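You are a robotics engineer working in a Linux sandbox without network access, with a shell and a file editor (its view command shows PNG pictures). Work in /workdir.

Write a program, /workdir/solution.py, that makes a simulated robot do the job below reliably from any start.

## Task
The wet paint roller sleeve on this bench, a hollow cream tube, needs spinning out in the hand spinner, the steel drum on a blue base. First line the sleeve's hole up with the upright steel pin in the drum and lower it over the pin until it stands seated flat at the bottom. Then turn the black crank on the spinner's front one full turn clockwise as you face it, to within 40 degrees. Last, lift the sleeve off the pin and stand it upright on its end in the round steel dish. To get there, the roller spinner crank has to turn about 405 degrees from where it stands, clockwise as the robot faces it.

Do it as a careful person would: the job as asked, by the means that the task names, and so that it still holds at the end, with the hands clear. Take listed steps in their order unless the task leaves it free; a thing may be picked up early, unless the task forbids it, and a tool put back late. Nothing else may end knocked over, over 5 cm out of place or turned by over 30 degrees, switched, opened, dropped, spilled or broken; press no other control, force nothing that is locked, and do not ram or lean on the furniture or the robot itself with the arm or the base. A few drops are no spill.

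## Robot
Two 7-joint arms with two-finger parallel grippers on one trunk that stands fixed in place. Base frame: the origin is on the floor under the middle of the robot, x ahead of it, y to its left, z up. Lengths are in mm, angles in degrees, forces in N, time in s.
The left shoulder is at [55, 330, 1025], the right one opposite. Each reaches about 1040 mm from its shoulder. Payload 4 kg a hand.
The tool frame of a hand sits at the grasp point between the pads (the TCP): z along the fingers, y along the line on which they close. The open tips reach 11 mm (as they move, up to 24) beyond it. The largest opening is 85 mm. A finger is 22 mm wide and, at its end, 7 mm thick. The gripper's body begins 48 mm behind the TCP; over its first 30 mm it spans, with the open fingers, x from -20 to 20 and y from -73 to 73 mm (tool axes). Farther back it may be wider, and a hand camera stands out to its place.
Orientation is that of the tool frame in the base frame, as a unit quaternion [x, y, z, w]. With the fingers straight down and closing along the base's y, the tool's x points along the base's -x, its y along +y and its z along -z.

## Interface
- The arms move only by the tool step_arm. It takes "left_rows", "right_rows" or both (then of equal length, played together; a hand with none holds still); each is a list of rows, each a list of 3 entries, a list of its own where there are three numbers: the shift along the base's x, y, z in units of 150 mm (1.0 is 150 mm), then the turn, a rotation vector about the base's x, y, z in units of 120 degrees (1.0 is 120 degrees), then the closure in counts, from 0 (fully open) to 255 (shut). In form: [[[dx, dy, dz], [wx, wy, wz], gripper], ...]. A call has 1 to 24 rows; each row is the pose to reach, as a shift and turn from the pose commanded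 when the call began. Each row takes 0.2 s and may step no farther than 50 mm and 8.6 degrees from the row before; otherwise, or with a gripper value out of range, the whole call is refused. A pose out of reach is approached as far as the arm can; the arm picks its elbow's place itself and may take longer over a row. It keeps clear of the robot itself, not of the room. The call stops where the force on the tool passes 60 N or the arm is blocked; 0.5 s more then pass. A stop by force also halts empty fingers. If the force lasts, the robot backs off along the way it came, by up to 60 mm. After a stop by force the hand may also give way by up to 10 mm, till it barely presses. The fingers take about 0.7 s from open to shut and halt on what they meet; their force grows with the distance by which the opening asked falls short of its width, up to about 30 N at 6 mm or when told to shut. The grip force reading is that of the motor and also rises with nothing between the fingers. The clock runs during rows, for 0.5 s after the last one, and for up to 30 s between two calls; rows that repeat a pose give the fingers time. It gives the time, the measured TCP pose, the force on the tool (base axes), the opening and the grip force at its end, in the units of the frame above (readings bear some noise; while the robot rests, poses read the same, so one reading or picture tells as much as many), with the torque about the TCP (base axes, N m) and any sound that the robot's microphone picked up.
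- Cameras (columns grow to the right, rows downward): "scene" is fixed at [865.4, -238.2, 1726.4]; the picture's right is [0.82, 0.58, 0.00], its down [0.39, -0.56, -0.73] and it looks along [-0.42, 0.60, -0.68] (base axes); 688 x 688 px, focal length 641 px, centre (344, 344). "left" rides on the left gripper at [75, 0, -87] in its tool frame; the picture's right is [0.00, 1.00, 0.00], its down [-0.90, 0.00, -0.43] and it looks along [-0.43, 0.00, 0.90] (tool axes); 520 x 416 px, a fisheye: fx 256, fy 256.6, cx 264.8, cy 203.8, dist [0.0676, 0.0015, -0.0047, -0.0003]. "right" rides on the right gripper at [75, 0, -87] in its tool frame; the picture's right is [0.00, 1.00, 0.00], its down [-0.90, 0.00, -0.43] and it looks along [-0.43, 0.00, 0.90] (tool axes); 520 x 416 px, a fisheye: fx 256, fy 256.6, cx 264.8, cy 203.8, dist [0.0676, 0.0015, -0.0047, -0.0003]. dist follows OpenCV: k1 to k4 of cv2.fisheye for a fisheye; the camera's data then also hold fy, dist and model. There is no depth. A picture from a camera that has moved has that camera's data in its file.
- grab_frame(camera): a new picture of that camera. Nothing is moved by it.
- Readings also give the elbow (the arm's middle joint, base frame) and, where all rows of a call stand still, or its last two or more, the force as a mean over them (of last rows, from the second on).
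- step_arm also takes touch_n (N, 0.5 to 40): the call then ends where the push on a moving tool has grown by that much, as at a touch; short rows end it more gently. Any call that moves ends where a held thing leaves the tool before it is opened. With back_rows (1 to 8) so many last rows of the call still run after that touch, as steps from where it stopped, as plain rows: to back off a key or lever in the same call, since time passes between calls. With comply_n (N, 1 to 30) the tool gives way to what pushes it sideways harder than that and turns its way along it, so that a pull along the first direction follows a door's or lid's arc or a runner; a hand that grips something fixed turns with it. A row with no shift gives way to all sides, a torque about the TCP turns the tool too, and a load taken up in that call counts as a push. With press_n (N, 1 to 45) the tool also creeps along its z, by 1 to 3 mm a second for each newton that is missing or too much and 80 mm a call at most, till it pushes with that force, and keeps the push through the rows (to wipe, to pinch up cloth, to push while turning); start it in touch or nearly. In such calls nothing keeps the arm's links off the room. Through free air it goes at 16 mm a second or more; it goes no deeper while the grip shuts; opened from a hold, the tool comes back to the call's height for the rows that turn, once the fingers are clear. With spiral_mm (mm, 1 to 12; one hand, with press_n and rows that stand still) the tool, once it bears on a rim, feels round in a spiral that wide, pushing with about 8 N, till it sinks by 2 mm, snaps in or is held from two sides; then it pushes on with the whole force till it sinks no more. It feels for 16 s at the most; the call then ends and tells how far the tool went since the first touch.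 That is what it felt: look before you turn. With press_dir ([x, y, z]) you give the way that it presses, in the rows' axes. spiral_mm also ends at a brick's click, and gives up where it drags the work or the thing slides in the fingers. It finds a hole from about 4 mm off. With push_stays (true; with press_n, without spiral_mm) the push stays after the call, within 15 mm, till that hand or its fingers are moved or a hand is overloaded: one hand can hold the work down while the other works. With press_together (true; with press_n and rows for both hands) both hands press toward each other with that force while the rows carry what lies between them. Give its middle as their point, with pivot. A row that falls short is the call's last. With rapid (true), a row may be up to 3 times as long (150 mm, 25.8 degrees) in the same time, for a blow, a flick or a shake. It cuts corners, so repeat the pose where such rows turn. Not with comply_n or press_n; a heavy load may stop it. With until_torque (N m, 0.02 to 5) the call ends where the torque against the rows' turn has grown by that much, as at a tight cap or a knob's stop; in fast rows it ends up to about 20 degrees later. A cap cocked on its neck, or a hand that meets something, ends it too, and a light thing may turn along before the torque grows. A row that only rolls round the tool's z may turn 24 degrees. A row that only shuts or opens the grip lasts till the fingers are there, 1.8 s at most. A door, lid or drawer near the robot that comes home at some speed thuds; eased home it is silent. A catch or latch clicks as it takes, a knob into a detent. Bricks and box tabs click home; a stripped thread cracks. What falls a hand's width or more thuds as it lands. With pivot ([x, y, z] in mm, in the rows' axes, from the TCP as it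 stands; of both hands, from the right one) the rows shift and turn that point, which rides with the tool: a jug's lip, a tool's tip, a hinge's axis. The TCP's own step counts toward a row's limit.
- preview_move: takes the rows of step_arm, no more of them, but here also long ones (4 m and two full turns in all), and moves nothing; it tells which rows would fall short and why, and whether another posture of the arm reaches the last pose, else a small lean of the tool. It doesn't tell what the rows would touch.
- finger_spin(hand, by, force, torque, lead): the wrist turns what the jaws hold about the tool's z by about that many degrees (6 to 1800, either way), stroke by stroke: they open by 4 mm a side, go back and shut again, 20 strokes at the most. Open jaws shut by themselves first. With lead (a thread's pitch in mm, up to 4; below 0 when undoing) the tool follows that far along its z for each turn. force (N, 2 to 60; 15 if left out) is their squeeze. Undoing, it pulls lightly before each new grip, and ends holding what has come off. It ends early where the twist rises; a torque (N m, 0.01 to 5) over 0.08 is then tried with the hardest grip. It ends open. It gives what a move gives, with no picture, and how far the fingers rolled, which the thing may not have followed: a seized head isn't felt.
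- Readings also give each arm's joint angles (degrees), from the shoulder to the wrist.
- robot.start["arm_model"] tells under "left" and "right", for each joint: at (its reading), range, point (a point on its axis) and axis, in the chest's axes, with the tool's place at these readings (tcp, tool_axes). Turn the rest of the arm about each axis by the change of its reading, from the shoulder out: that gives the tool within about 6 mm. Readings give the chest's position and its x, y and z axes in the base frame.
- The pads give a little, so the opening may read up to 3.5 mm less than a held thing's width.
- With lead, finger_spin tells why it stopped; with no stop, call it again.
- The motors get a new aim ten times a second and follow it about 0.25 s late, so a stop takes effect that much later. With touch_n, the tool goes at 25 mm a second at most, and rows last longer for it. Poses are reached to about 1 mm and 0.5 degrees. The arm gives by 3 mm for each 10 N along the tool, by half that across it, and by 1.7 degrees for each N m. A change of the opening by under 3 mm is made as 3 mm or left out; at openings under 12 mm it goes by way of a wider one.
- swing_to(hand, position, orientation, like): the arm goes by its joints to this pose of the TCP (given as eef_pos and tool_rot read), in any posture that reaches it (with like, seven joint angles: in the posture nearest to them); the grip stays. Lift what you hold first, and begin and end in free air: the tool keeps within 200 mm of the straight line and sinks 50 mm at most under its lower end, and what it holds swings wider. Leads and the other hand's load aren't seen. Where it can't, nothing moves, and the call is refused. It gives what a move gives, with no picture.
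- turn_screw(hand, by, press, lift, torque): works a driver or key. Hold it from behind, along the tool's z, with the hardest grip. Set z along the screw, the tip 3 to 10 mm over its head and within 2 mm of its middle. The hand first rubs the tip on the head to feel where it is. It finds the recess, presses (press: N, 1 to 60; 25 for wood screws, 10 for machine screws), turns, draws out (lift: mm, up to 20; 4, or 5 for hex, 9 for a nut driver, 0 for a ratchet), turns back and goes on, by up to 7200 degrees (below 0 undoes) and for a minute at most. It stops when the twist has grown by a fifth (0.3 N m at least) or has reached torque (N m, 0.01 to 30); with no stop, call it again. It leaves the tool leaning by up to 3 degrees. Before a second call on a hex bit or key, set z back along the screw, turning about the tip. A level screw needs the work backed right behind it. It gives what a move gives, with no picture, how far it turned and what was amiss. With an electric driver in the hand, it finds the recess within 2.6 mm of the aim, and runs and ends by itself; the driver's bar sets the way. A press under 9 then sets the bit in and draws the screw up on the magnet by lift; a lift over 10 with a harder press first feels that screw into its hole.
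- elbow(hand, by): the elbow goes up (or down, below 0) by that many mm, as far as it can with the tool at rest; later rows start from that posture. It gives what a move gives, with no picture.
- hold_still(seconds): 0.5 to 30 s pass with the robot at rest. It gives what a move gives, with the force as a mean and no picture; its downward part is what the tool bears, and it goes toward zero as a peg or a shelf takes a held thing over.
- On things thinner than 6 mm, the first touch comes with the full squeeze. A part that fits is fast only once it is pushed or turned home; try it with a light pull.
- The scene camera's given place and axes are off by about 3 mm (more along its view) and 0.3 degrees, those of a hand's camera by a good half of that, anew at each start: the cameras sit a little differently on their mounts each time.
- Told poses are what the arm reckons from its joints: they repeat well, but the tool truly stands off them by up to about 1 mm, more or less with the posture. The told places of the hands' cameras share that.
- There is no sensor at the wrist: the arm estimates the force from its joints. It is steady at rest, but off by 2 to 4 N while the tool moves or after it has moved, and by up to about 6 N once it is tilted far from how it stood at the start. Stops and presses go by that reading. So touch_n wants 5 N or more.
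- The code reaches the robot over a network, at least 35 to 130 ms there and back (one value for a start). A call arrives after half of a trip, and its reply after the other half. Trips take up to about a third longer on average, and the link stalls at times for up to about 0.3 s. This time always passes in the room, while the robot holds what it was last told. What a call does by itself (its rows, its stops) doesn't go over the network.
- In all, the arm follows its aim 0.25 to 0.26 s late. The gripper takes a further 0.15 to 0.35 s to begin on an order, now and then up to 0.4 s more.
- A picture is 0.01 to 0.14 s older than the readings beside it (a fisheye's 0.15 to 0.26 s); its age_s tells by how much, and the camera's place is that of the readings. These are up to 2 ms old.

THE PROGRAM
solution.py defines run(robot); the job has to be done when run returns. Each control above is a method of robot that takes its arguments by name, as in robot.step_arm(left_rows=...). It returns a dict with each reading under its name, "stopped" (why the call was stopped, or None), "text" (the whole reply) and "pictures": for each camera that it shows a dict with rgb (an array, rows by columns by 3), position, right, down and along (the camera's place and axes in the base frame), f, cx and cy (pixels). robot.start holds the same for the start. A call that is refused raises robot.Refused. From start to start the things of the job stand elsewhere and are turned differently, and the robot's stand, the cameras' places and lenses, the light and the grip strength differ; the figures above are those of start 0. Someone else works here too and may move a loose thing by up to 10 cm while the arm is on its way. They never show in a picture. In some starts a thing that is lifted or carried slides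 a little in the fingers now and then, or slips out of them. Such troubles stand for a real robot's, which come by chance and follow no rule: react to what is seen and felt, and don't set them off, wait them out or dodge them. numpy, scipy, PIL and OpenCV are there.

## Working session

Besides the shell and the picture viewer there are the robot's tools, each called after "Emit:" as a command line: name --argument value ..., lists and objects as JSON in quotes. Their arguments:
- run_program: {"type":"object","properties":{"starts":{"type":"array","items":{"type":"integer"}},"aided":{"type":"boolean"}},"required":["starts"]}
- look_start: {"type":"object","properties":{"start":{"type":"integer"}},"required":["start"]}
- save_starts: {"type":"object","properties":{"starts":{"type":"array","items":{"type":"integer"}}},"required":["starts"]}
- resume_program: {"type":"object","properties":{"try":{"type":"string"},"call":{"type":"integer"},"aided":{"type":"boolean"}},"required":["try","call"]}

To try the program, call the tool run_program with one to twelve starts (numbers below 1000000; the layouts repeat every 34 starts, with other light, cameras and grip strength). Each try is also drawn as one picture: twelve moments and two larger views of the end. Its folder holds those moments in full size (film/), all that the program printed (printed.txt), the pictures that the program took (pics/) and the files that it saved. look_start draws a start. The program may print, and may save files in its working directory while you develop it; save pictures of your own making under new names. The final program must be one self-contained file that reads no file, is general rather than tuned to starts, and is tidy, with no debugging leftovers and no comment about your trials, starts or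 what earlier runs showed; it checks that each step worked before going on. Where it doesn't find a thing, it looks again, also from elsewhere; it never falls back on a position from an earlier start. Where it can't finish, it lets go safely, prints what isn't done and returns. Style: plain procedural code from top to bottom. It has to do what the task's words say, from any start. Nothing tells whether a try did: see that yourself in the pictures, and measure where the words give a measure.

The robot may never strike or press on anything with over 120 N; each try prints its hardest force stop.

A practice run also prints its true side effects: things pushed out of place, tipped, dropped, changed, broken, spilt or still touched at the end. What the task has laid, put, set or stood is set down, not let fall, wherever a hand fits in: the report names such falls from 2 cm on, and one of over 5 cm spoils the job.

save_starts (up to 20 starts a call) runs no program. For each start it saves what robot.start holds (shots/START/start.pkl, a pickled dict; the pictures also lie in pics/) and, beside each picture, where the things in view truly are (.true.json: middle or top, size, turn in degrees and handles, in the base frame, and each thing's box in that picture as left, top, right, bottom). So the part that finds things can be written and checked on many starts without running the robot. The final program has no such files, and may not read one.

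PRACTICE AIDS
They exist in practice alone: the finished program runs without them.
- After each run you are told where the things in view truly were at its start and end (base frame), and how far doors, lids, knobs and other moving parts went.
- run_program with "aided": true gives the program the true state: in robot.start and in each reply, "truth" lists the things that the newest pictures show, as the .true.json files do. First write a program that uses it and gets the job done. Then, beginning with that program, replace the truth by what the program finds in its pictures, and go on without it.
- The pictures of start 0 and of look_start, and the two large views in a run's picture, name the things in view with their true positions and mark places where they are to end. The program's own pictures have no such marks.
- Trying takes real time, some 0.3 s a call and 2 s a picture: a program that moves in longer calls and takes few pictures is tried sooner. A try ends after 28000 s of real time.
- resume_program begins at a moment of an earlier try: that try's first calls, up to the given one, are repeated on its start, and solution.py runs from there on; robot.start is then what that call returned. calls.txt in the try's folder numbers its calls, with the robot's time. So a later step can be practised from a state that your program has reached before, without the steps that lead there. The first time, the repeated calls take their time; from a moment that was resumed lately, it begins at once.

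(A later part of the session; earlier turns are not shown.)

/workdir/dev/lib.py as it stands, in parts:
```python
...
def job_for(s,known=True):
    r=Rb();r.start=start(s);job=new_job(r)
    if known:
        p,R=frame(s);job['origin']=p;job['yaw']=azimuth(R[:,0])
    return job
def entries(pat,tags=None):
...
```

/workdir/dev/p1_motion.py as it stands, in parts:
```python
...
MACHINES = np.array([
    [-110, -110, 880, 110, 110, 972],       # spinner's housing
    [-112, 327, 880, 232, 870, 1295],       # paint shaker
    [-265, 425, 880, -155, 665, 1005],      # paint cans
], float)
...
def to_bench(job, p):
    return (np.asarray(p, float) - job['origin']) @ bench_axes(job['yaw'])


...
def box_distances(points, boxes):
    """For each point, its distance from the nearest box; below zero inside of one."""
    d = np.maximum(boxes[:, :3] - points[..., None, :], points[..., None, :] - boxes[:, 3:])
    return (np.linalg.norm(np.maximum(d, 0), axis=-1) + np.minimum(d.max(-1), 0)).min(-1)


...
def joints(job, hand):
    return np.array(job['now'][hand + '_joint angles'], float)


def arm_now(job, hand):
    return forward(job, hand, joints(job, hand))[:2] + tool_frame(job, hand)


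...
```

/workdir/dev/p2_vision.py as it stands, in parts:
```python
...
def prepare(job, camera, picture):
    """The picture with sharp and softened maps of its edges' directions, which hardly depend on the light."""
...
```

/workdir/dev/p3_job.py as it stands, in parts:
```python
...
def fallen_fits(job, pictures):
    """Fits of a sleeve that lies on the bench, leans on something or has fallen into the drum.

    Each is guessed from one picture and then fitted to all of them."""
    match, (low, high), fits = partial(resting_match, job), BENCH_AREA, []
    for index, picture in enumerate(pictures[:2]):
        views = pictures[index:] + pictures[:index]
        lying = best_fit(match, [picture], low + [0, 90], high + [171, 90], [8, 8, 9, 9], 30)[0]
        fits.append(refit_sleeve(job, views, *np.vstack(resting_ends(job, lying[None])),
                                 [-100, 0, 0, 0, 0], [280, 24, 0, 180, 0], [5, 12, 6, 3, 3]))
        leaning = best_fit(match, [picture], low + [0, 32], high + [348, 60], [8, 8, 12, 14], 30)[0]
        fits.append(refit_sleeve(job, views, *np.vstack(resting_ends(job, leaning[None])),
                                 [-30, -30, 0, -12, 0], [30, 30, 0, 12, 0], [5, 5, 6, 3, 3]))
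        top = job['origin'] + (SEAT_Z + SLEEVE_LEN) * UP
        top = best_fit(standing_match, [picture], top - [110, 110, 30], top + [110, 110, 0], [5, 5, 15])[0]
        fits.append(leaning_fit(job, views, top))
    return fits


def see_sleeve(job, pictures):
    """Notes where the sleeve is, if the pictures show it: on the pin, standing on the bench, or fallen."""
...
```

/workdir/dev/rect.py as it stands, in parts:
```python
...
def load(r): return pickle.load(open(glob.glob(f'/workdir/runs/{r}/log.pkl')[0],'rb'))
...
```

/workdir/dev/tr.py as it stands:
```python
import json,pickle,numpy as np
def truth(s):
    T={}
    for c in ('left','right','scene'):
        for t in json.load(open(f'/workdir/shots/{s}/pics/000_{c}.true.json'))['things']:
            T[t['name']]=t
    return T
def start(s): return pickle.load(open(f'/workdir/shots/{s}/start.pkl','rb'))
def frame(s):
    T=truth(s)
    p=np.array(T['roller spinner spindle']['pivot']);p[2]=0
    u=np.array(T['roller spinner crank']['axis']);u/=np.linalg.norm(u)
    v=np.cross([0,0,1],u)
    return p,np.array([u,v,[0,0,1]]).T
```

```bash
cd /workdir/dev; cat p2_vision.py; cat p8_debug.py; cat build.sh lib.py show.py o.sh
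```

```text
# ---------------------------------------------------------------- seeing

def lens_curve(picture, angle):
    return angle * np.polyval(np.r_[picture['dist'][::-1], 1], angle ** 2)


def project(picture, points):
    """Pixel columns and rows of base-frame points; what lies behind the camera falls outside the picture."""
    d = points - picture['position']
    x, y, z = d @ picture['right'], d @ picture['down'], d @ picture['along']
    scale = 1 / np.maximum(z, 0.1)
    if picture.get('model') == 'fisheye':
        r = np.hypot(x, y) + 1e-9
        angle = np.arctan2(r, z)
        scale = np.where(angle < 1.1, lens_curve(picture, angle) / r, 1e3)
    return picture['cx'] - 0.5 + picture['f'] * scale * x, picture['cy'] - 0.5 + picture['fy'] * scale * y


def sight_range(job, picture):
    """How far each pixel sees before an arm, the held sleeve or a machine is in the way."""
    rows, columns = picture['rgb'].shape[:2]
    x, y = np.meshgrid((np.arange(2, columns, 4) - picture['cx']) / picture['f'],
                       (np.arange(2, rows, 4) - picture['cy']) / picture['fy'])
    z = np.ones_like(x)
    if picture.get('model') == 'fisheye':
        angles, r = np.linspace(0, 1.5, 100), np.hypot(x, y) + 1e-9
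        z = r / np.tan(np.interp(r, lens_curve(picture, angles), angles))
    rays = unit(np.dstack([x, y, z]) @ np.array([picture['right'], picture['down'], picture['along']]) + 1e-9)
    ranges = np.full(x.shape, 1e4)
    balls = [arm_balls(arm_now(job, hand), job['now'][hand + '_gripper_width']) for hand in HANDS]
    if job['held'] is not None:
        top, foot = held_ends(job)
        balls.append(np.c_[np.linspace(top, foot, 12), [SLEEVE_R + 2] * 12])
    for ball in np.vstack(balls):
        to = ball[:3] - picture['position']
        far = np.linalg.norm(to)
        if far > ball[3] + 20:
            ranges = np.where(rays @ to > np.sqrt(far ** 2 - ball[3] ** 2), np.minimum(ranges, far), ranges)
    if job['origin'] is not None:
        eye, rays = to_bench(job, picture['position']), rays @ bench_axes(job['yaw'])
        for box in MACHINES:
            a, b = (box[:3] - eye) / rays, (box[3:] - eye) / rays
            enter, leave = np.minimum(a, b).max(2), np.maximum(a, b).min(2)
            ranges = np.where((enter > 0) & (enter < leave), np.minimum(ranges, enter + 15), ranges)
        for height in np.linspace(CRANK_Z, DRUM_Z, 8):
            far = (height - eye[2]) / rays[..., 2]
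            hit = (far > 0) & (np.linalg.norm(eye[:2] + far[..., None] * rays[..., :2], axis=2) < DRUM_R + 6)
            ranges = np.where(hit, np.minimum(ranges, far + 15), ranges)
    return cv2.resize(ranges.astype(np.float32), (columns, rows), interpolation=cv2.INTER_NEAREST)


def prepare(job, camera, picture):
    """The picture with sharp and softened maps of its edges' directions, which hardly depend on the light."""
    picture = {'fy': picture['f'], **picture}
    if camera == job['hand']:
        picture['position'] = picture['position'] + tool_frame(job, camera)[1] @ job['mount']
    elif camera == 'scene':
        picture['position'] = picture['position'] + job['scene_shift']
    image = cv2.GaussianBlur(np.asarray(picture['rgb'], np.float32), (0, 0), 1.0)
    image = np.log(image + min(100, 0.9 * image.mean()))
    image += 1.5 * (image - image.mean(2, keepdims=True))
    gx, gy = cv2.Scharr(image, -1, 1, 0) / 32, cv2.Scharr(image, -1, 0, 1) / 32
    size = np.sqrt((gx * gx + gy * gy).mean(2)) + 1e-6
    crest = np.maximum(size - 0.9 * cv2.GaussianBlur(size, (0, 0), 3.0), 0)
    sharp = np.dstack([(gx * gx - gy * gy).mean(2) / size, 2 * (gx * gy).mean(2) / size, gx.mean(2), gy.mean(2)])
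    sharp *= (crest / (crest + 0.004) / size)[..., None]
    return dict(picture, sharp=sharp, soft=cv2.GaussianBlur(sharp, (0, 0), 2.0), range=sight_range(job, picture))


def unmasked(picture):
    return dict(picture, range=np.full_like(picture['range'], 1e4))


def sample(field, u, v):
    return cv2.remap(field, u.astype(np.float32), v.astype(np.float32), cv2.INTER_LINEAR)


def edge_match(picture, lines, field, inside=0):
    """For each polyline, how much of it runs along an edge and how much of it is in view.

    With inside, the inner side of a ring has to be the lighter (1) or the darker (-1) one."""
    u, v = project(picture, lines)
    du, dv = np.diff(u), np.diff(v)
    u, v, length = u[:, 1:] - du / 2, v[:, 1:] - dv / 2, np.hypot(du, dv) + 1e-6
    nx, ny = dv / length, -du / length
    edges = sample(picture[field], u, v)
    if inside:
        match = inside * (edges[..., 2] * nx + edges[..., 3] * ny)
    else:
        match = edges[..., 0] * (nx * nx - ny * ny) + edges[..., 1] * 2 * nx * ny
    in_view = sample(picture['range'], u.round(), v.round()) > np.linalg.norm(lines[:, 1:] - picture['position'], axis=2)
    weight = in_view * np.minimum(length / 2.5, 1)
    return np.array([(match * weight).mean(1), weight.mean(1)])


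def at_height(xy, z):
    return np.c_[xy[:, :2], np.broadcast_to(z, len(xy))]


def ring(centres, radius, count, first=(1, 0, 0), second=(0, 1, 0), span=180):
    a = np.radians(np.linspace(-span, span, count + 1))[:, None]
    first, second = np.asarray(first)[..., None, :], np.asarray(second)[..., None, :]
    return centres[:, None] + radius * (np.cos(a) * first + np.sin(a) * second)


def stroke(a, b, count=16):
    return np.linspace(a, b, count + 1, axis=1)


def facing_axes(picture, a, b):
    """Across each axis from a to b: the way to the camera, the way square to that, and the camera's distance."""
    axis = unit(b - a)
    side = np.cross(picture['position'] - a + 1e-6, axis)
    return unit(np.cross(axis, side)), unit(side), np.linalg.norm(side, axis=1, keepdims=True)


def flank_match(picture, a, b, radius, field):
    """Edge match of the two straight sides of the cylinders from a to b."""
    front, side, far = facing_axes(picture, a, b)
    share = np.minimum(radius / far, 1)
    shifts = [radius * (share * front + s * np.sqrt(1 - share ** 2) * side) for s in (-1, 1)]
    return sum(edge_match(picture, stroke(a + s, b + s), field) for s in shifts) * (share[:, 0] < 0.8) / 2


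def best_fit(match, pictures, low, high, step, keep=6):
    """The parameters between low and high that match the pictures best, and their score (0 to 1)."""
    def score(parameters, field):
        hits, in_view = sum(match(picture, parameters, field) for picture in pictures)
        return hits / (in_view + 0.25)

    grid = np.stack(np.meshgrid(*[np.arange(a, b + s / 2, s) for a, b, s in zip(low, high, step)], indexing='ij'), -1)
    flat = grid.reshape(-1, len(step))
    values = np.concatenate([score(part, 'soft') for part in np.array_split(flat, len(flat) // 2000 + 1)])
    peaks = np.flatnonzero(values == maximum_filter(values.reshape(grid.shape[:-1]), 3).ravel())
    best = flat[peaks[np.argsort(-values[peaks])[:keep]]]
    around = np.stack(np.meshgrid(*[[0, -s, s] for s in step]), -1).reshape(-1, len(step))
    for size, field in [(0.5, 'soft')] * 2 + [(s, 'sharp') for s in (0.4, 0.25, 0.25, 0.12, 0.12, 0.06, 0.03)]:
        trials = best[:, None] + size * around
        values = score(trials.reshape(-1, len(step)), field).reshape(len(best), -1)
        best = trials[np.arange(len(best)), values.argmax(1)]
    return best[values.max(1).argmax()], values.max()


def pin_match(picture, xy, field):
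    """Match of the bright chamfer round the pin's top."""
    tops = at_height(xy, PIN_Z)
    return (edge_match(picture, ring(tops, 13, 24), field, 1) + edge_match(picture, ring(tops, 9.6, 20), field, -1)) / 2


def rim_match(xy, picture, lifts, field):
    """Match of the two edges of the drum's rim, if that seemed higher than it is by these lifts."""
    centres = at_height(np.broadcast_to(xy, (len(lifts), 2)), DRUM_Z + lifts[:, 0])
    inner, outer = (edge_match(picture, ring(centres, r, 48), field) for r in (DRUM_R - 4, DRUM_R))
    return (2 * inner + outer) / 3


def drum_match(picture, xy, field):
    rim = rim_match(xy, picture, 0 * xy, field)
    seat = edge_match(picture, ring(at_height(xy, SEAT_Z), 35, 24), field, 1)
    pin = edge_match(picture, ring(at_height(xy, PIN_Z), 13, 20), field, 1)
    wall = flank_match(picture, at_height(xy, CRANK_Z), at_height(xy, DRUM_Z), DRUM_R, field)
    return (3 * rim + seat + pin + wall) / 6


def base_match(origin, picture, yaws, field):
    """Match of the spinner's plate and the bench's edges, for each way in which they may be turned."""
    c, s = np.cos(np.radians(yaws[:, 0])), np.sin(np.radians(yaws[:, 0]))
    total = 0
    for outline in OUTLINES:
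        corners = [at_height(origin[:2] + np.c_[c * u - s * v, s * u + c * v], z) for u, v, z in outline]
        total = total + sum(edge_match(picture, stroke(a, b, 24), field) for a, b in zip(corners, corners[1:]))
    return total / 4


def has_room(job, a, b):
    """Whether sleeves with their ends at a and b would be above the bench, and neither in a machine nor behind one."""
    points = to_bench(job, np.array([0.85 * a + 0.15 * b, 0.15 * a + 0.85 * b]))
    lowest = np.minimum(a[:, 2], b[:, 2]) - SLEEVE_R * np.linalg.norm((a - b)[:, :2], axis=1) / SLEEVE_LEN
    behind = (points[..., :2] > MACHINES[1, :2]).all((0, 2))
    return (lowest > BENCH_Z - 12) & (box_distances(points, MACHINES).min(0) > 12) & ~behind


def sleeve_match(picture, a, b, field):
    """Match of sleeves with their ends at a and b."""
    a_nearer = ((a - b) * (picture['position'] - (a + b) / 2)).sum(1, keepdims=True) > 0
    near, far = np.where(a_nearer, a, b), np.where(a_nearer, b, a)
    front, side, _ = facing_axes(picture, near, far)
    face_on = np.clip(4 * (unit(near - far) * unit(picture['position'] - near)).sum(1) - 0.4, 0, 1)
    hole = edge_match(picture, ring(near, HOLE_R, 24, front, side), field, -1)
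    back = edge_match(picture, ring(near, SLEEVE_R, 12, -front, -side, 90), field)
    arcs = [edge_match(picture, ring(end, SLEEVE_R, 12, front, side, 80), field) for end in (near, far)]
    flanks = flank_match(picture, near, far, SLEEVE_R, field)
    return (face_on * (3 * hole + back) + arcs[0] + arcs[1] * (flanks[1] > 0) + 3 * flanks) / 8


def standing_match(picture, tops, field):
    return sleeve_match(picture, tops, tops - SLEEVE_LEN * UP, field)


def resting_ends(job, places):
    """The ends of sleeves that rest on the bench, from rows of the middle's u and v, a heading and a lean."""
    way, lean = np.radians(places[:, 2:].T)
    half = SLEEVE_LEN / 2 * np.c_[np.cos(way) * np.sin(lean), np.sin(way) * np.sin(lean), np.cos(lean)]
    middle = at_height(places, BENCH_Z + (SLEEVE_R - 2) * np.sin(lean) + np.abs(half[:, 2]))
    return to_base(job, middle + half), to_base(job, middle - half)


def resting_match(job, picture, places, field):
    """Match of sleeves that lie on the bench or lean on a machine."""
    tops, feet = resting_ends(job, places)
    likely = (places[:, 3] > 70) | (box_distances(to_bench(job, tops), MACHINES) < 65)
    likely[likely] = has_room(job, tops[likely], feet[likely])
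    match = np.zeros((2, len(places)))
    if likely.any():
        match[:, likely] = sleeve_match(picture, tops[likely], feet[likely], field)
    return match


def refit_sleeve(job, pictures, a, b, low, high, step):
    """The ends of the sleeve that matches best near the one from a to b, and its score.

    Varied are a's shift along the axis, toward the first camera and across, then the axis' lean in these two ways."""
    axes = np.vstack([unit(b - a), *facing_axes(pictures[0], a[None], b[None])[:2]])

    def ends(changes):
        first, (lean, across) = a + changes[:, :3] @ axes, np.radians(changes[:, 3:].T)
        return first, first + SLEEVE_LEN * unit(np.c_[np.cos(lean), np.sin(lean), np.tan(across)]) @ axes

    def match(picture, changes, field):
        return sleeve_match(picture, *ends(changes), field) * has_room(job, *ends(changes))

    changes, score = best_fit(match, pictures, low, high, step, 10)
    return np.vstack(ends(changes[None])), score


def dish_match(picture, xy, field):
    rim, floor = at_height(xy, DISH_Z), at_height(xy, DISH_FLOOR_Z - 4)
    front, side, _ = facing_axes(picture, rim, floor)
    return (2 * edge_match(picture, ring(rim, DISH_R, 48), field)
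            + edge_match(picture, ring(floor, 64, 24, -front, -side, 105), field)) / 3


def crank_match(job, picture, angles, field):
    """Match of the crank's handle and arm at these angles."""
    root, tip, elbow = (crank_point(job, angles[:, 0], u) for u in (-143, -207, -134))
    hub = crank_point(job, angles[:, 0], -134, 12)
    front, side, _ = facing_axes(picture, tip, root)
    end = edge_match(picture, ring(tip, 11, 12, front, side), field)
    return (4 * flank_match(picture, root, tip, 11, field) + flank_match(picture, hub, elbow, 6, field) + end) / 6


def crank_point(job, angle, u, radius=CRANK_R):
    """A point of the crank; the angle grows clockwise from three o'clock."""
    a = np.radians(angle)
    return to_base(job, np.stack([u + 0 * a, -radius * np.cos(a), CRANK_Z - radius * np.sin(a)], -1))


def see_held(job, picture):
    """Top and foot of the gripped sleeve, or None if it is gone. The camera looks down its hole, which the grip makes oval."""
    pictures, axes = [unmasked(picture)], bench_axes(pose_now(job, job['hand'])[3])
    eye, (top, foot) = picture['position'], held_ends(job)
    squash = job['now'][job['hand'] + '_gripper_width'] / 55.5

    def foot_match(picture, guesses, field):
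        feet = foot + guesses[:, :3] @ axes.T
        return edge_match(picture, ring(feet, HOLE_R + 0.6, 32, axes[:, 0], axes[:, 1] * guesses[:, 3:]), field, 1)

    far, far_score = best_fit(foot_match, pictures, [-45, -10, -30, squash], [45, 10, 10, squash], [2.5, 2.5, 20, 0.03])
    sight = foot + axes @ far[:3] - eye
    oval = axes[:, 0], axes[:, 1] * ((3 * far[3] + squash) / 4 if far_score > 0.65 else squash)

    def ends(shifts):
        tops = top + shifts @ axes.T
        return tops, eye + sight * (tops[:, 2:] - SLEEVE_LEN - eye[2]) / sight[2]

    def whole_match(picture, shifts, field):
        tops, feet = ends(shifts)
        total = (edge_match(picture, ring(tops, HOLE_R, 40, *oval), field, -1)
                 + edge_match(picture, ring(tops, SLEEVE_R, 40, *oval), field)
                 + edge_match(picture, ring(feet, HOLE_R + 0.6, 24, *oval), field, 1)) / 3
        total[0] -= 0.003 * np.minimum(np.linalg.norm(shifts, axis=1), 15)
        return total

    slid, score = best_fit(whole_match, pictures, [-15, -4.5, -39], [15, 4.5, 30], [1.5, 1.5, 3], 12)
    dbg(job, 'held', slid, score, far, far_score)
    if score < 0.33:
        return None
    return np.vstack(ends(slid[None])) if far_score > 0.42 else np.array([top, foot]) + axes @ slid


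def see_held_flanks(job, picture):
    """Top and foot of a sleeve that the camera sees from the side, which may have swivelled between the pads, or None."""
    p, axes = tool_frame(job, job['hand'])
    radius = SLEEVE_R * job['now'][job['hand'] + '_gripper_width'] / 53

    def ends(changes):
        swivel = Rotation.from_rotvec(changes[:, :1] * [0, 1, 0], degrees=True)
        return [(swivel.apply(end) + np.c_[0 * changes[:, 0], changes[:, 1:]]) @ axes.T + p for end in job['held']]

    def match(picture, changes, field):
        points = np.linspace(*ends(changes), 4)
        return sum(flank_match(picture, a, b, radius, field) for a, b in zip(points, points[1:]))

    changes, score = best_fit(match, [dict(picture, range=sight_range(dict(job, held=None), picture))],
                              [-36, -2, -6], [36, 2, 9], [2, 1, 1.5])
    dbg(job, 'flanks', changes, score)
    return np.vstack(ends(changes[None])) if score > 0.46 else None


import pickle, time, sys, contextlib, traceback
LOG = []
TRUTH = {}
def fmt(x):
    if isinstance(x, (float, np.floating)): return '%.2f' % x if abs(x) < 1 else '%.1f' % x
    if isinstance(x, np.ndarray): return '[' + ' '.join('%.1f' % v for v in x.ravel()) + ']'
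    if isinstance(x, (list, tuple)): return '(' + ' '.join(map(fmt, x)) + ')'
    return str(x)

def dbg(job, tag, *a):
    n, h = job['now'], job['hand']
    for t in n.get('truth', []): TRUTH[t['name']] = t
    S, e = TRUTH.get('wet roller sleeve'), []
    if tag == 'top': top = a[0]; a = (to_bench(job, top),) + a[1:]
    if S:
        if tag in ('spinner', 'survey') and 'roller spinner spindle' in TRUTH and 'roller spinner crank' in TRUTH: e = [(job['origin'] - TRUTH['roller spinner spindle']['pivot'])[:2], wrap(job['yaw'] - azimuth(TRUTH['roller spinner crank']['axis']))]
        if tag == 'dish' and 'steel parts dish' in TRUTH: e = [a[0] - to_bench(job, TRUTH['steel parts dish']['centre'])[:2]]
        if tag == 'top': e = [top - 90 * UP - S['centre']]
        if tag in ('sleeve', 'LOST', 'lowered', 'blind'): e = [to_bench(job, S['centre']), S['tilt']]
        if tag in ('crank', 'cranking'): e = [TRUTH['roller spinner crank']['now']]
    if tag in ('held', 'cranking', 'stop'): a += ('w', n[h + '_gripper_width'], n[h + '_gripper_force'])
    if tag in ('cranking', 'lowered'): a += ('F', np.array(n[h + '_wrist_force']))
    print('%.0f' % n['t'], tag, *map(fmt, a), *(['| true', *map(fmt, e)] if e else []))

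def dbg_picture(job, camera):
    f = sys._getframe(2)
    LOG.append((f.f_code.co_name, camera, job['now']['pictures'][camera], {k: v for k, v in job['now'].items() if k not in ('pictures', 'text', 'arm_model')},
                {k: job.get(k) for k in ('held', 'sleeve', 'dish', 'origin', 'yaw', 'mount', 'scene_shift', 'hand')}))

_run = run
def run(robot):
    with open('out.txt', 'w') as f, contextlib.redirect_stdout(f):
        try: _run(robot)
        except Exception: print('CRASH', traceback.format_exc())
    pickle.dump(LOG, open('log.pkl', 'wb'))
    L = open('out.txt').read().splitlines()
    print(L[-1], 'lost', sum('LOST' in l for l in L))
cd /workdir/dev; cat p1_motion.py p2_vision.py p3_job.py p8_debug.py $1 > ../solution.py; python3 -m pyflakes ../solution.py 2>/dev/null; python3 -c "import ast;ast.parse(open('/workdir/solution.py').read())"
from tr import *
import time,sys,glob
from functools import partial
exec(''.join(open('/workdir/dev/'+f).read() for f in ('p1_motion.py','p2_vision.py','p3_job.py','p8_debug.py')))
np.set_printoptions(suppress=True,precision=1,linewidth=200)
class Rb: pass
def job_for(s,known=True):
    r=Rb();r.start=start(s);job=new_job(r)
    if known:
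        p,R=frame(s);job['origin']=p;job['yaw']=azimuth(R[:,0])
    return job
def entries(pat,tags=None):
    for d in sorted(glob.glob(f'/workdir/runs/{pat}/log.pkl')):
        s=int(d.split('start')[1].split('/')[0]);job=job_for(s%34);T={}
        for i,e in enumerate(pickle.load(open(d,'rb'))):
            tag,c,p,n=e[:4]
            for t in n.get('truth',[]): T[t['name']]=t
            if tags and tag not in tags: continue
            job['now'].update(n);job['hand']='left' if job['origin'][1]>0 else 'right'
            if len(e)>4: job.update(e[4])
            yield '%s#%d'%(d.split('/')[3].replace('_start',':'),i),tag,c,job,p,T
import sys,pickle,cv2,numpy as np,glob
ims=[]
for a in sys.argv[1:]:
    if a[0].isdigit():
        r,s=a.split(':');L=pickle.load(open(f'/workdir/runs/{int(r):03d}_start{s}/log.pkl','rb'));continue
    sc=a.endswith('@');a=a.rstrip('@')
    for i,(tag,c,p,n,*_) in enumerate(L):
        if (tag==a and (c=='scene')==sc) or a=='#%d'%i:
            im=p['rgb'][:,:,::-1].copy()
            if c=='scene': im=cv2.copyMakeBorder(cv2.resize(im,(416,416),interpolation=cv2.INTER_AREA),0,0,0,104,0)
            cv2.putText(im,'%d %s'%(i,tag),(5,20),0,0.6,(0,255,255),2);ims.append(im)
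while len(ims)%3: ims.append(ims[0]*0)
cv2.imwrite('/workdir/dev/v.jpg',np.vstack([np.hstack(ims[i:i+3]) for i in range(0,len(ims),3)]))
r=$1; shift
for s in "$@"; do echo == $s; sed -n '/DROP/,$p' /workdir/runs/${r}_start$s/out.txt | grep -v -E " (top|brush|held|lineup) |^ |stop row.*force on the tool ch" | uniq -f1 -w 22 | awk '/swing/&&/ (41|35|48).0\)$/{next} {print}' | cut -c1-150 | head -${N:-45}; done
```

```bash
cd /workdir/dev; python3 - <<'E'
import pickle
L=pickle.load(open('/workdir/runs/027_start67/log.pkl','rb'))
for i,e in enumerate(L):
    if e[3]['t']>220: print(i,e[0],e[1],round(e[3]['t']))
E
N=30 sh o.sh 027 38 59 65 | grep -E "==|REFUSED|SHORT|STOPPED|blocked|UNSTEADY|Done|Not done"; grep -c . /workdir/runs/027_start38/out.txt; grep -h -E "REFUSED|SHORT|STOPPED|blocked|UNSTEADY" /workdir/runs/027_start*/out.txt
```

```text
26 still_held right 221
27 still_held right 224
28 still_held right 227
29 search right 229
30 search scene 229
31 search right 247
32 search scene 247
33 search right 268
34 search scene 268
35 search right 290
36 search scene 290
37 search right 312
38 search scene 312
39 search right 332
40 search scene 332
== 38
== 59
183 REFUSED it found no way there; nothing moved
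183 REFUSED it found no way there; nothing moved
== 65
281 SHORT [8.8 7.8 20.3] 0.02 [-22.4 39.8 -12.3 144.9 147.7 96.8 -175.5]
283 stop row 4 (left hand): the arm was blocked (upper arm w 40.0 19.5
284 stop row 1 (left hand): the arm was blocked (upper arm w 40.0 19.0
116
215 STOPPED swing stopped (right hand): the held thing left the tool; the commanded pose is now the measured one
403 REFUSED it found no way there; nothing moved
183 REFUSED it found no way there; nothing moved
183 REFUSED it found no way there; nothing moved
284 SHORT [-1.0 -0.6 21.1] 0.01 [26.6 41.1 5.6 77.9 -58.3 -5.6 51.6]
415 REFUSED it found no way there; nothing moved
281 SHORT [8.8 7.8 20.3] 0.02 [-22.4 39.8 -12.3 144.9 147.7 96.8 -175.5]
283 stop row 4 (left hand): the arm was blocked (upper arm w 40.0 19.5
284 stop row 1 (left hand): the arm was blocked (upper arm w 40.0 19.0
126 REFUSED it found no way there; nothing moved
```

```bash
cd /workdir/dev; python3 show.py 27:67 '#29' '#30' '#31' '#33' '#35' '#39'
```

```text
(no output)
```

View /workdir/dev/v.jpg

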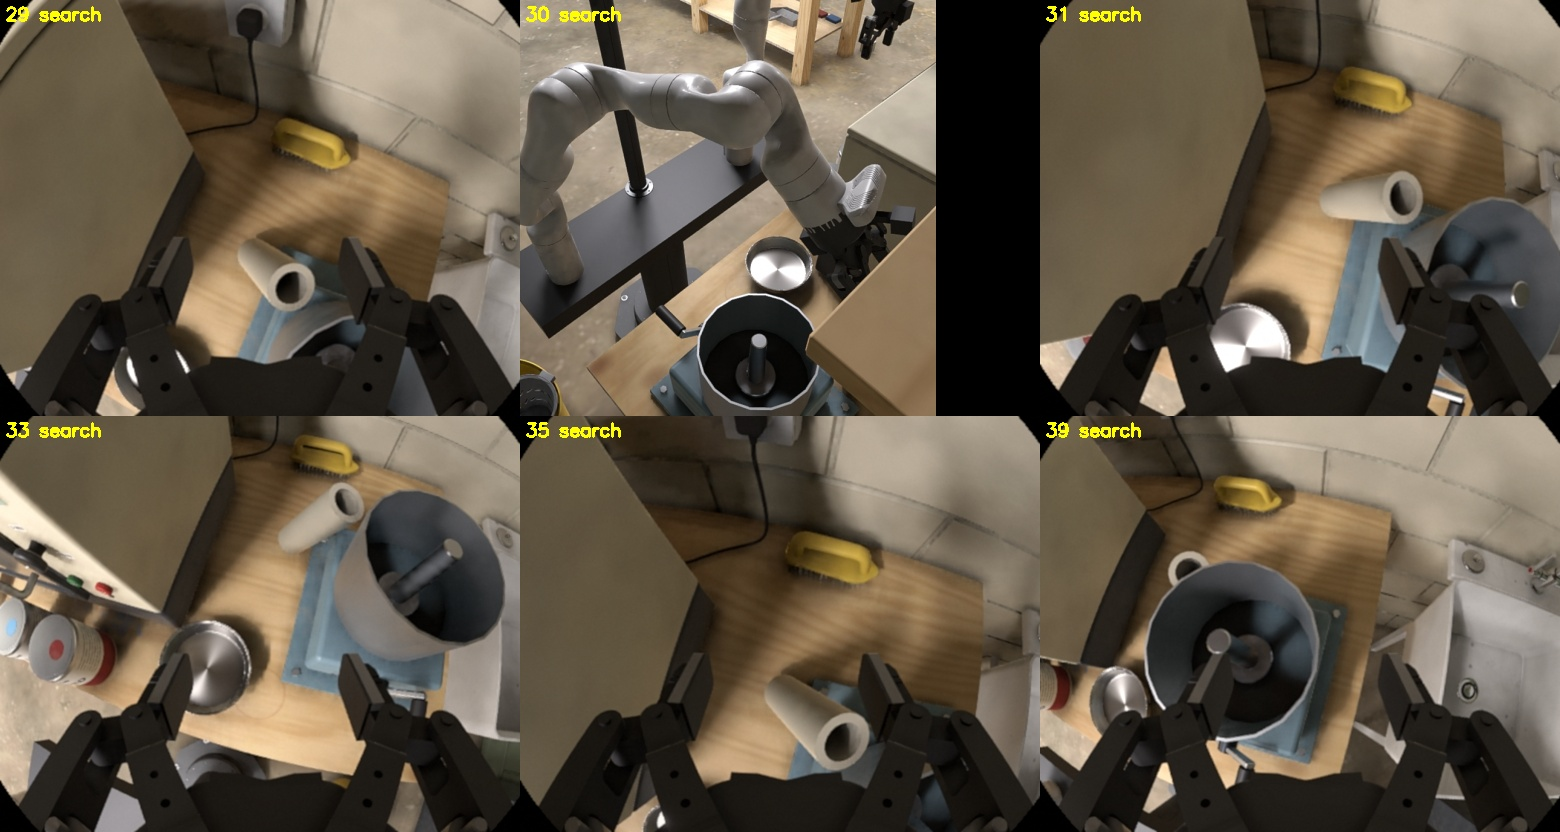

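```bash
cd /workdir/dev; cp p1_motion.py p1.bak3; cp p2_vision.py p2.bak3; cp p3_job.py p3.bak3
python3 - <<'E'
import re
s=open('p2_vision.py').read()
s=s.replace("""    likely = (places[:, 3] > 70) | (box_distances(to_bench(job, tops), MACHINES) < 65)
""","""    gaps = box_distances(to_bench(job, [tops, (tops + feet) / 2]), MACHINES)
    likely = (places[:, 3] > 70) | (gaps[0] < 65) | (gaps[1] < 45)
""")
open('p2_vision.py','w').write(s)
s=open('p3_job.py').read()
s=s.replace("low + [0, 32], high + [348, 60], [8, 8, 12, 14], 30)","low + [0, 20], high + [348, 59], [8, 8, 12, 13], 30)")
open('p3_job.py','w').write(s)
E
cat t_fall2.py; cat > t_lean.py <<'E'
from lib import *
pics=[]
for name,tag,c,job,p,T in entries('027_start67',['search']):
    if job['now']['t']<220: continue
    job['dish']=job.get('dish')
    pics.append(prepare(job,c,p))
    if c=='scene':
        use=pics[-2:]+pics[-4:-3]
        t=time.process_time(); see_sleeve(job,use); print(name,time.process_time()-t)
E
python3 t_lean.py; sed -n '/^2[6-9][0-9] /p' /workdir/runs/027_start65/out.txt | cut -c1-170
```

```text
from lib import *
import lib
from multiprocessing import Pool
def one(pat):
  P=[];last=None;old=[];O=[];done=False
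  lib.dbg=lambda j,t,*a:O.append(a) if t=='sleeve' else 0
  for name,tag,c,job,p,T in entries(pat,('search',)):
    P.append(prepare(job,c,p))
    if c=='scene':
        S=T['wet roller sleeve'];cen=to_bench(job,S['centre'])
        if last is None or np.linalg.norm(cen-last)>5: old=[];done=False
        last=cen
        if not done and 5<S['tilt']<175:
            t=time.time();done=see_sleeve(job,P+old);e=np.linalg.norm(O[-1][0]-cen)
            print(name,cen,S['tilt'],'err %.0f'%e,'OK ' if done else '-- ',fmt(O[-1][2]),round(time.time()-t),flush=True)
        old=P[:1];P=[]
with Pool(2) as p: p.map(one,sys.argv[1:],1)
229 sleeve [-65.5 125.3 998.7] 33.7 (0.05 0.20 0.37 0.32 0.34 0.24 0.21 0.33 0.28) | true [98.9 138.1 973.0] 156
027:67#30 16.709909515
247 brush [315.0 70.0 880.0 390.0 220.0 960.0]
247 sleeve [99.3 138.6 971.9] 23.7 (0.03 0.23 0.20 0.34 0.47 0.22 0.14 0.07 0.24) | true [98.9 138.1 973.0] 156
027:67#32 20.476195126
268 sleeve [98.9 138.9 973.1] 23.5 (0.06 0.32 0.28 0.17 0.44 0.16 0.22 0.09 0.22) | true [98.9 138.1 973.0] 156
027:67#34 20.198055966999995
290 sleeve [99.4 139.0 972.9] 23.7 (0.08 0.24 0.18 0.31 0.44 0.11 0.18 0.10 0.25) | true [98.9 138.1 973.0] 156
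027:67#36 20.612432488000003
312 sleeve [-85.4 133.7 969.4] 33.3 (0.04 0.22 0.29 0.33 0.25 0.16 0.22 0.34 0.15) | true [98.9 138.1 973.0] 156
027:67#38 20.985375341999998
332 sleeve [75.3 143.6 979.8] 27.9 (0.06 0.32 0.37 0.21 0.35 0.20 0.27 0.14 0.19) | true [98.9 138.1 973.0] 156
027:67#40 20.14244877
269 carry ((12.2 13 272) 0.00 89.2)
280 flanks [-1.3 -0.2 10.2] 0.61
281 SHORT [8.8 7.8 20.3] 0.02 [-22.4 39.8 -12.3 144.9 147.7 96.8 -175.5]
283 stop row 4 (left hand): the arm was blocked (upper arm w 40.0 19.5
283 lowered 926.3 F [5.8 -4.7 -7.1] | true [18.9 221.0 1014.0] 2
284 stop row 1 (left hand): the arm was blocked (upper arm w 40.0 19.0
284 lowered 930.2 F [3.2 -5.1 -9.1] | true [21.7 223.8 1018.0] 3
290 brush [340.0 90.0 880.0 415.0 220.0 960.0]
290 sleeve [24.0 224.5 970.5] 0.00 (0.05 0.62 0.58) | true [24.5 223.8 970.0] 0
290 swing ((2.5 30 44 2) 45.0 41.0)
```

```bash
cd /workdir/runs/027_start65; ls; grep -n -i "block" -r --include=*.txt . | cut -c1-300 | head; sed -n '/^2[2-6][0-9] /p' out.txt | cut -c1-170; cd /workdir/dev; python3 - <<'E'
from lib import *
for name,tag,c,job,p,T in entries('027_start65'):
    if 260<job['now']['t']<292: 
        h=job['hand']
        print(name,tag,c,round(job['now']['t']),joints(job,h),to_bench(job,job['now'][h+'_elbow']),to_bench(job,job['now'][h+'_eef_pos']),job['now'].get('stopped'), to_bench(job,arm_now(job,h)[0][1]))
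E
```

```text
calls.txt
film
film.png
log.pkl
out.txt
pics
printed.txt
solution.py
./out.txt:55:283 stop row 4 (left hand): the arm was blocked (upper arm w 40.0 19.5
./out.txt:57:284 stop row 1 (left hand): the arm was blocked (upper arm w 40.0 19.0
223 held [0.7 -0.0 -2.4] 0.68 [1.2 -2.4 3.8 0.8] 0.78 w 43.9 8.3
226 DROP 5 15 [19.3 198.1 1147.8]
230 LOST | true [185.7 227.0 907.0] 90
233 brush [345.0 70.0 880.0 415.0 220.0 960.0]
233 sleeve [184.7 228.6 906.5] 90.0 (0.08 0.22 0.25 0.59 0.59 0.15 0.59 0.36 0.18) | true [185.7 227.0 907.0] 90
233 swing ((27.4 4 44 1) 137.2 -0.03)
257 refit 0.59 [1.2 -1.9 2.8 1.1 -0.8 1.4] 70.5 0.00
269 carry ((12.2 13 272) 0.00 89.2)
027:65#38 still_held left 269 [ -18.9   48.9   26.9   42.2   -3.5   80.6 -146.8] [-213.1  214.7 1298.9] [ 170.1  240.7 1017.4] None [-500.1  354.1 1024.7]
027:65#39 still_held left 280 [ -22.4   39.8  -12.3  144.9  147.7   96.8 -175.5] [-252.7  251.6 1349.2] [  12.  224. 1035.] None [-500.4  354.2 1024.7]
027:65#40 search left 290 [ -56.8   22.   -55.2  138.   140.9   80.9 -148. ] [-355.   388.6 1417. ] [   9.6  223.2 1166.1] None [-503.6  354.5 1024.7]
027:65#41 search scene 290 [ -56.8   22.   -55.2  138.   140.9   80.9 -148. ] [-355.   388.6 1417. ] [   9.6  223.2 1166.1] None [-503.6  354.5 1024.7]
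```

```bash
cd /workdir/dev; python3 - <<'E'
from lib import *
job=job_for(0);print(job['arms']['left']['range'].T, job['arms']['right']['range'].T)
import collections
M=collections.defaultdict(list)
for pat in ('020*','027*'):
  for name,tag,c,job,p,T in entries(pat):
    h=job['hand']
    if h: M[name.split('#')[0]].append(joints(job,h)[3])
print({k:(min(v),max(v)) for k,v in M.items()})
E
grep -n -E "^ *(1[0-9][0-9]|[0-9]+)" /workdir/runs/027_start65/calls.txt | grep -E " 28[0-9]\." | cut -c1-260
```

```text
[[-175. -126. -175.    2. -175. -117. -175.]
 [ 175.  126.  175.  145.  175.  117.  175.]] [[-175. -126. -175.    2. -175. -117. -175.]
 [ 175.  126.  175.  145.  175.  117.  175.]]
{'020:19': (np.float64(60.2), np.float64(131.1)), '020:20': (np.float64(30.1), np.float64(105.5)), '020:22': (np.float64(67.7), np.float64(130.1)), '020:23': (np.float64(59.5), np.float64(130.8)), '020:24': (np.float64(42.2), np.float64(105.7)), '020:26': (np.float64(44.0), np.float64(131.0)), '020:28': (np.float64(41.2), np.float64(105.3)), '020:29': (np.float64(78.1), np.float64(130.3)), '020:30': (np.float64(75.7), np.float64(126.5)), '020:31': (np.float64(25.9), np.float64(125.0)), '020:32': (np.float64(42.3), np.float64(131.4)), '020:33': (np.float64(25.9), np.float64(70.1)), '027:38': (np.float64(22.0), np.float64(113.9)), '027:59': (np.float64(29.1), np.float64(98.9)), '027:65': (np.float64(28.4), np.float64(144.9)), '027:67': (np.float64(26.0), np.float64(93.5))}
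143:143 280.1 s hold_still
144:144 280.2 s grab_frame
145:145 281.1 s step_arm
146:146 283.3 s step_arm
147:147 284.4 s step_arm
148:148 286.8 s step_arm
149:149 288.8 s step_arm
150:150 289.9 s hold_still
```

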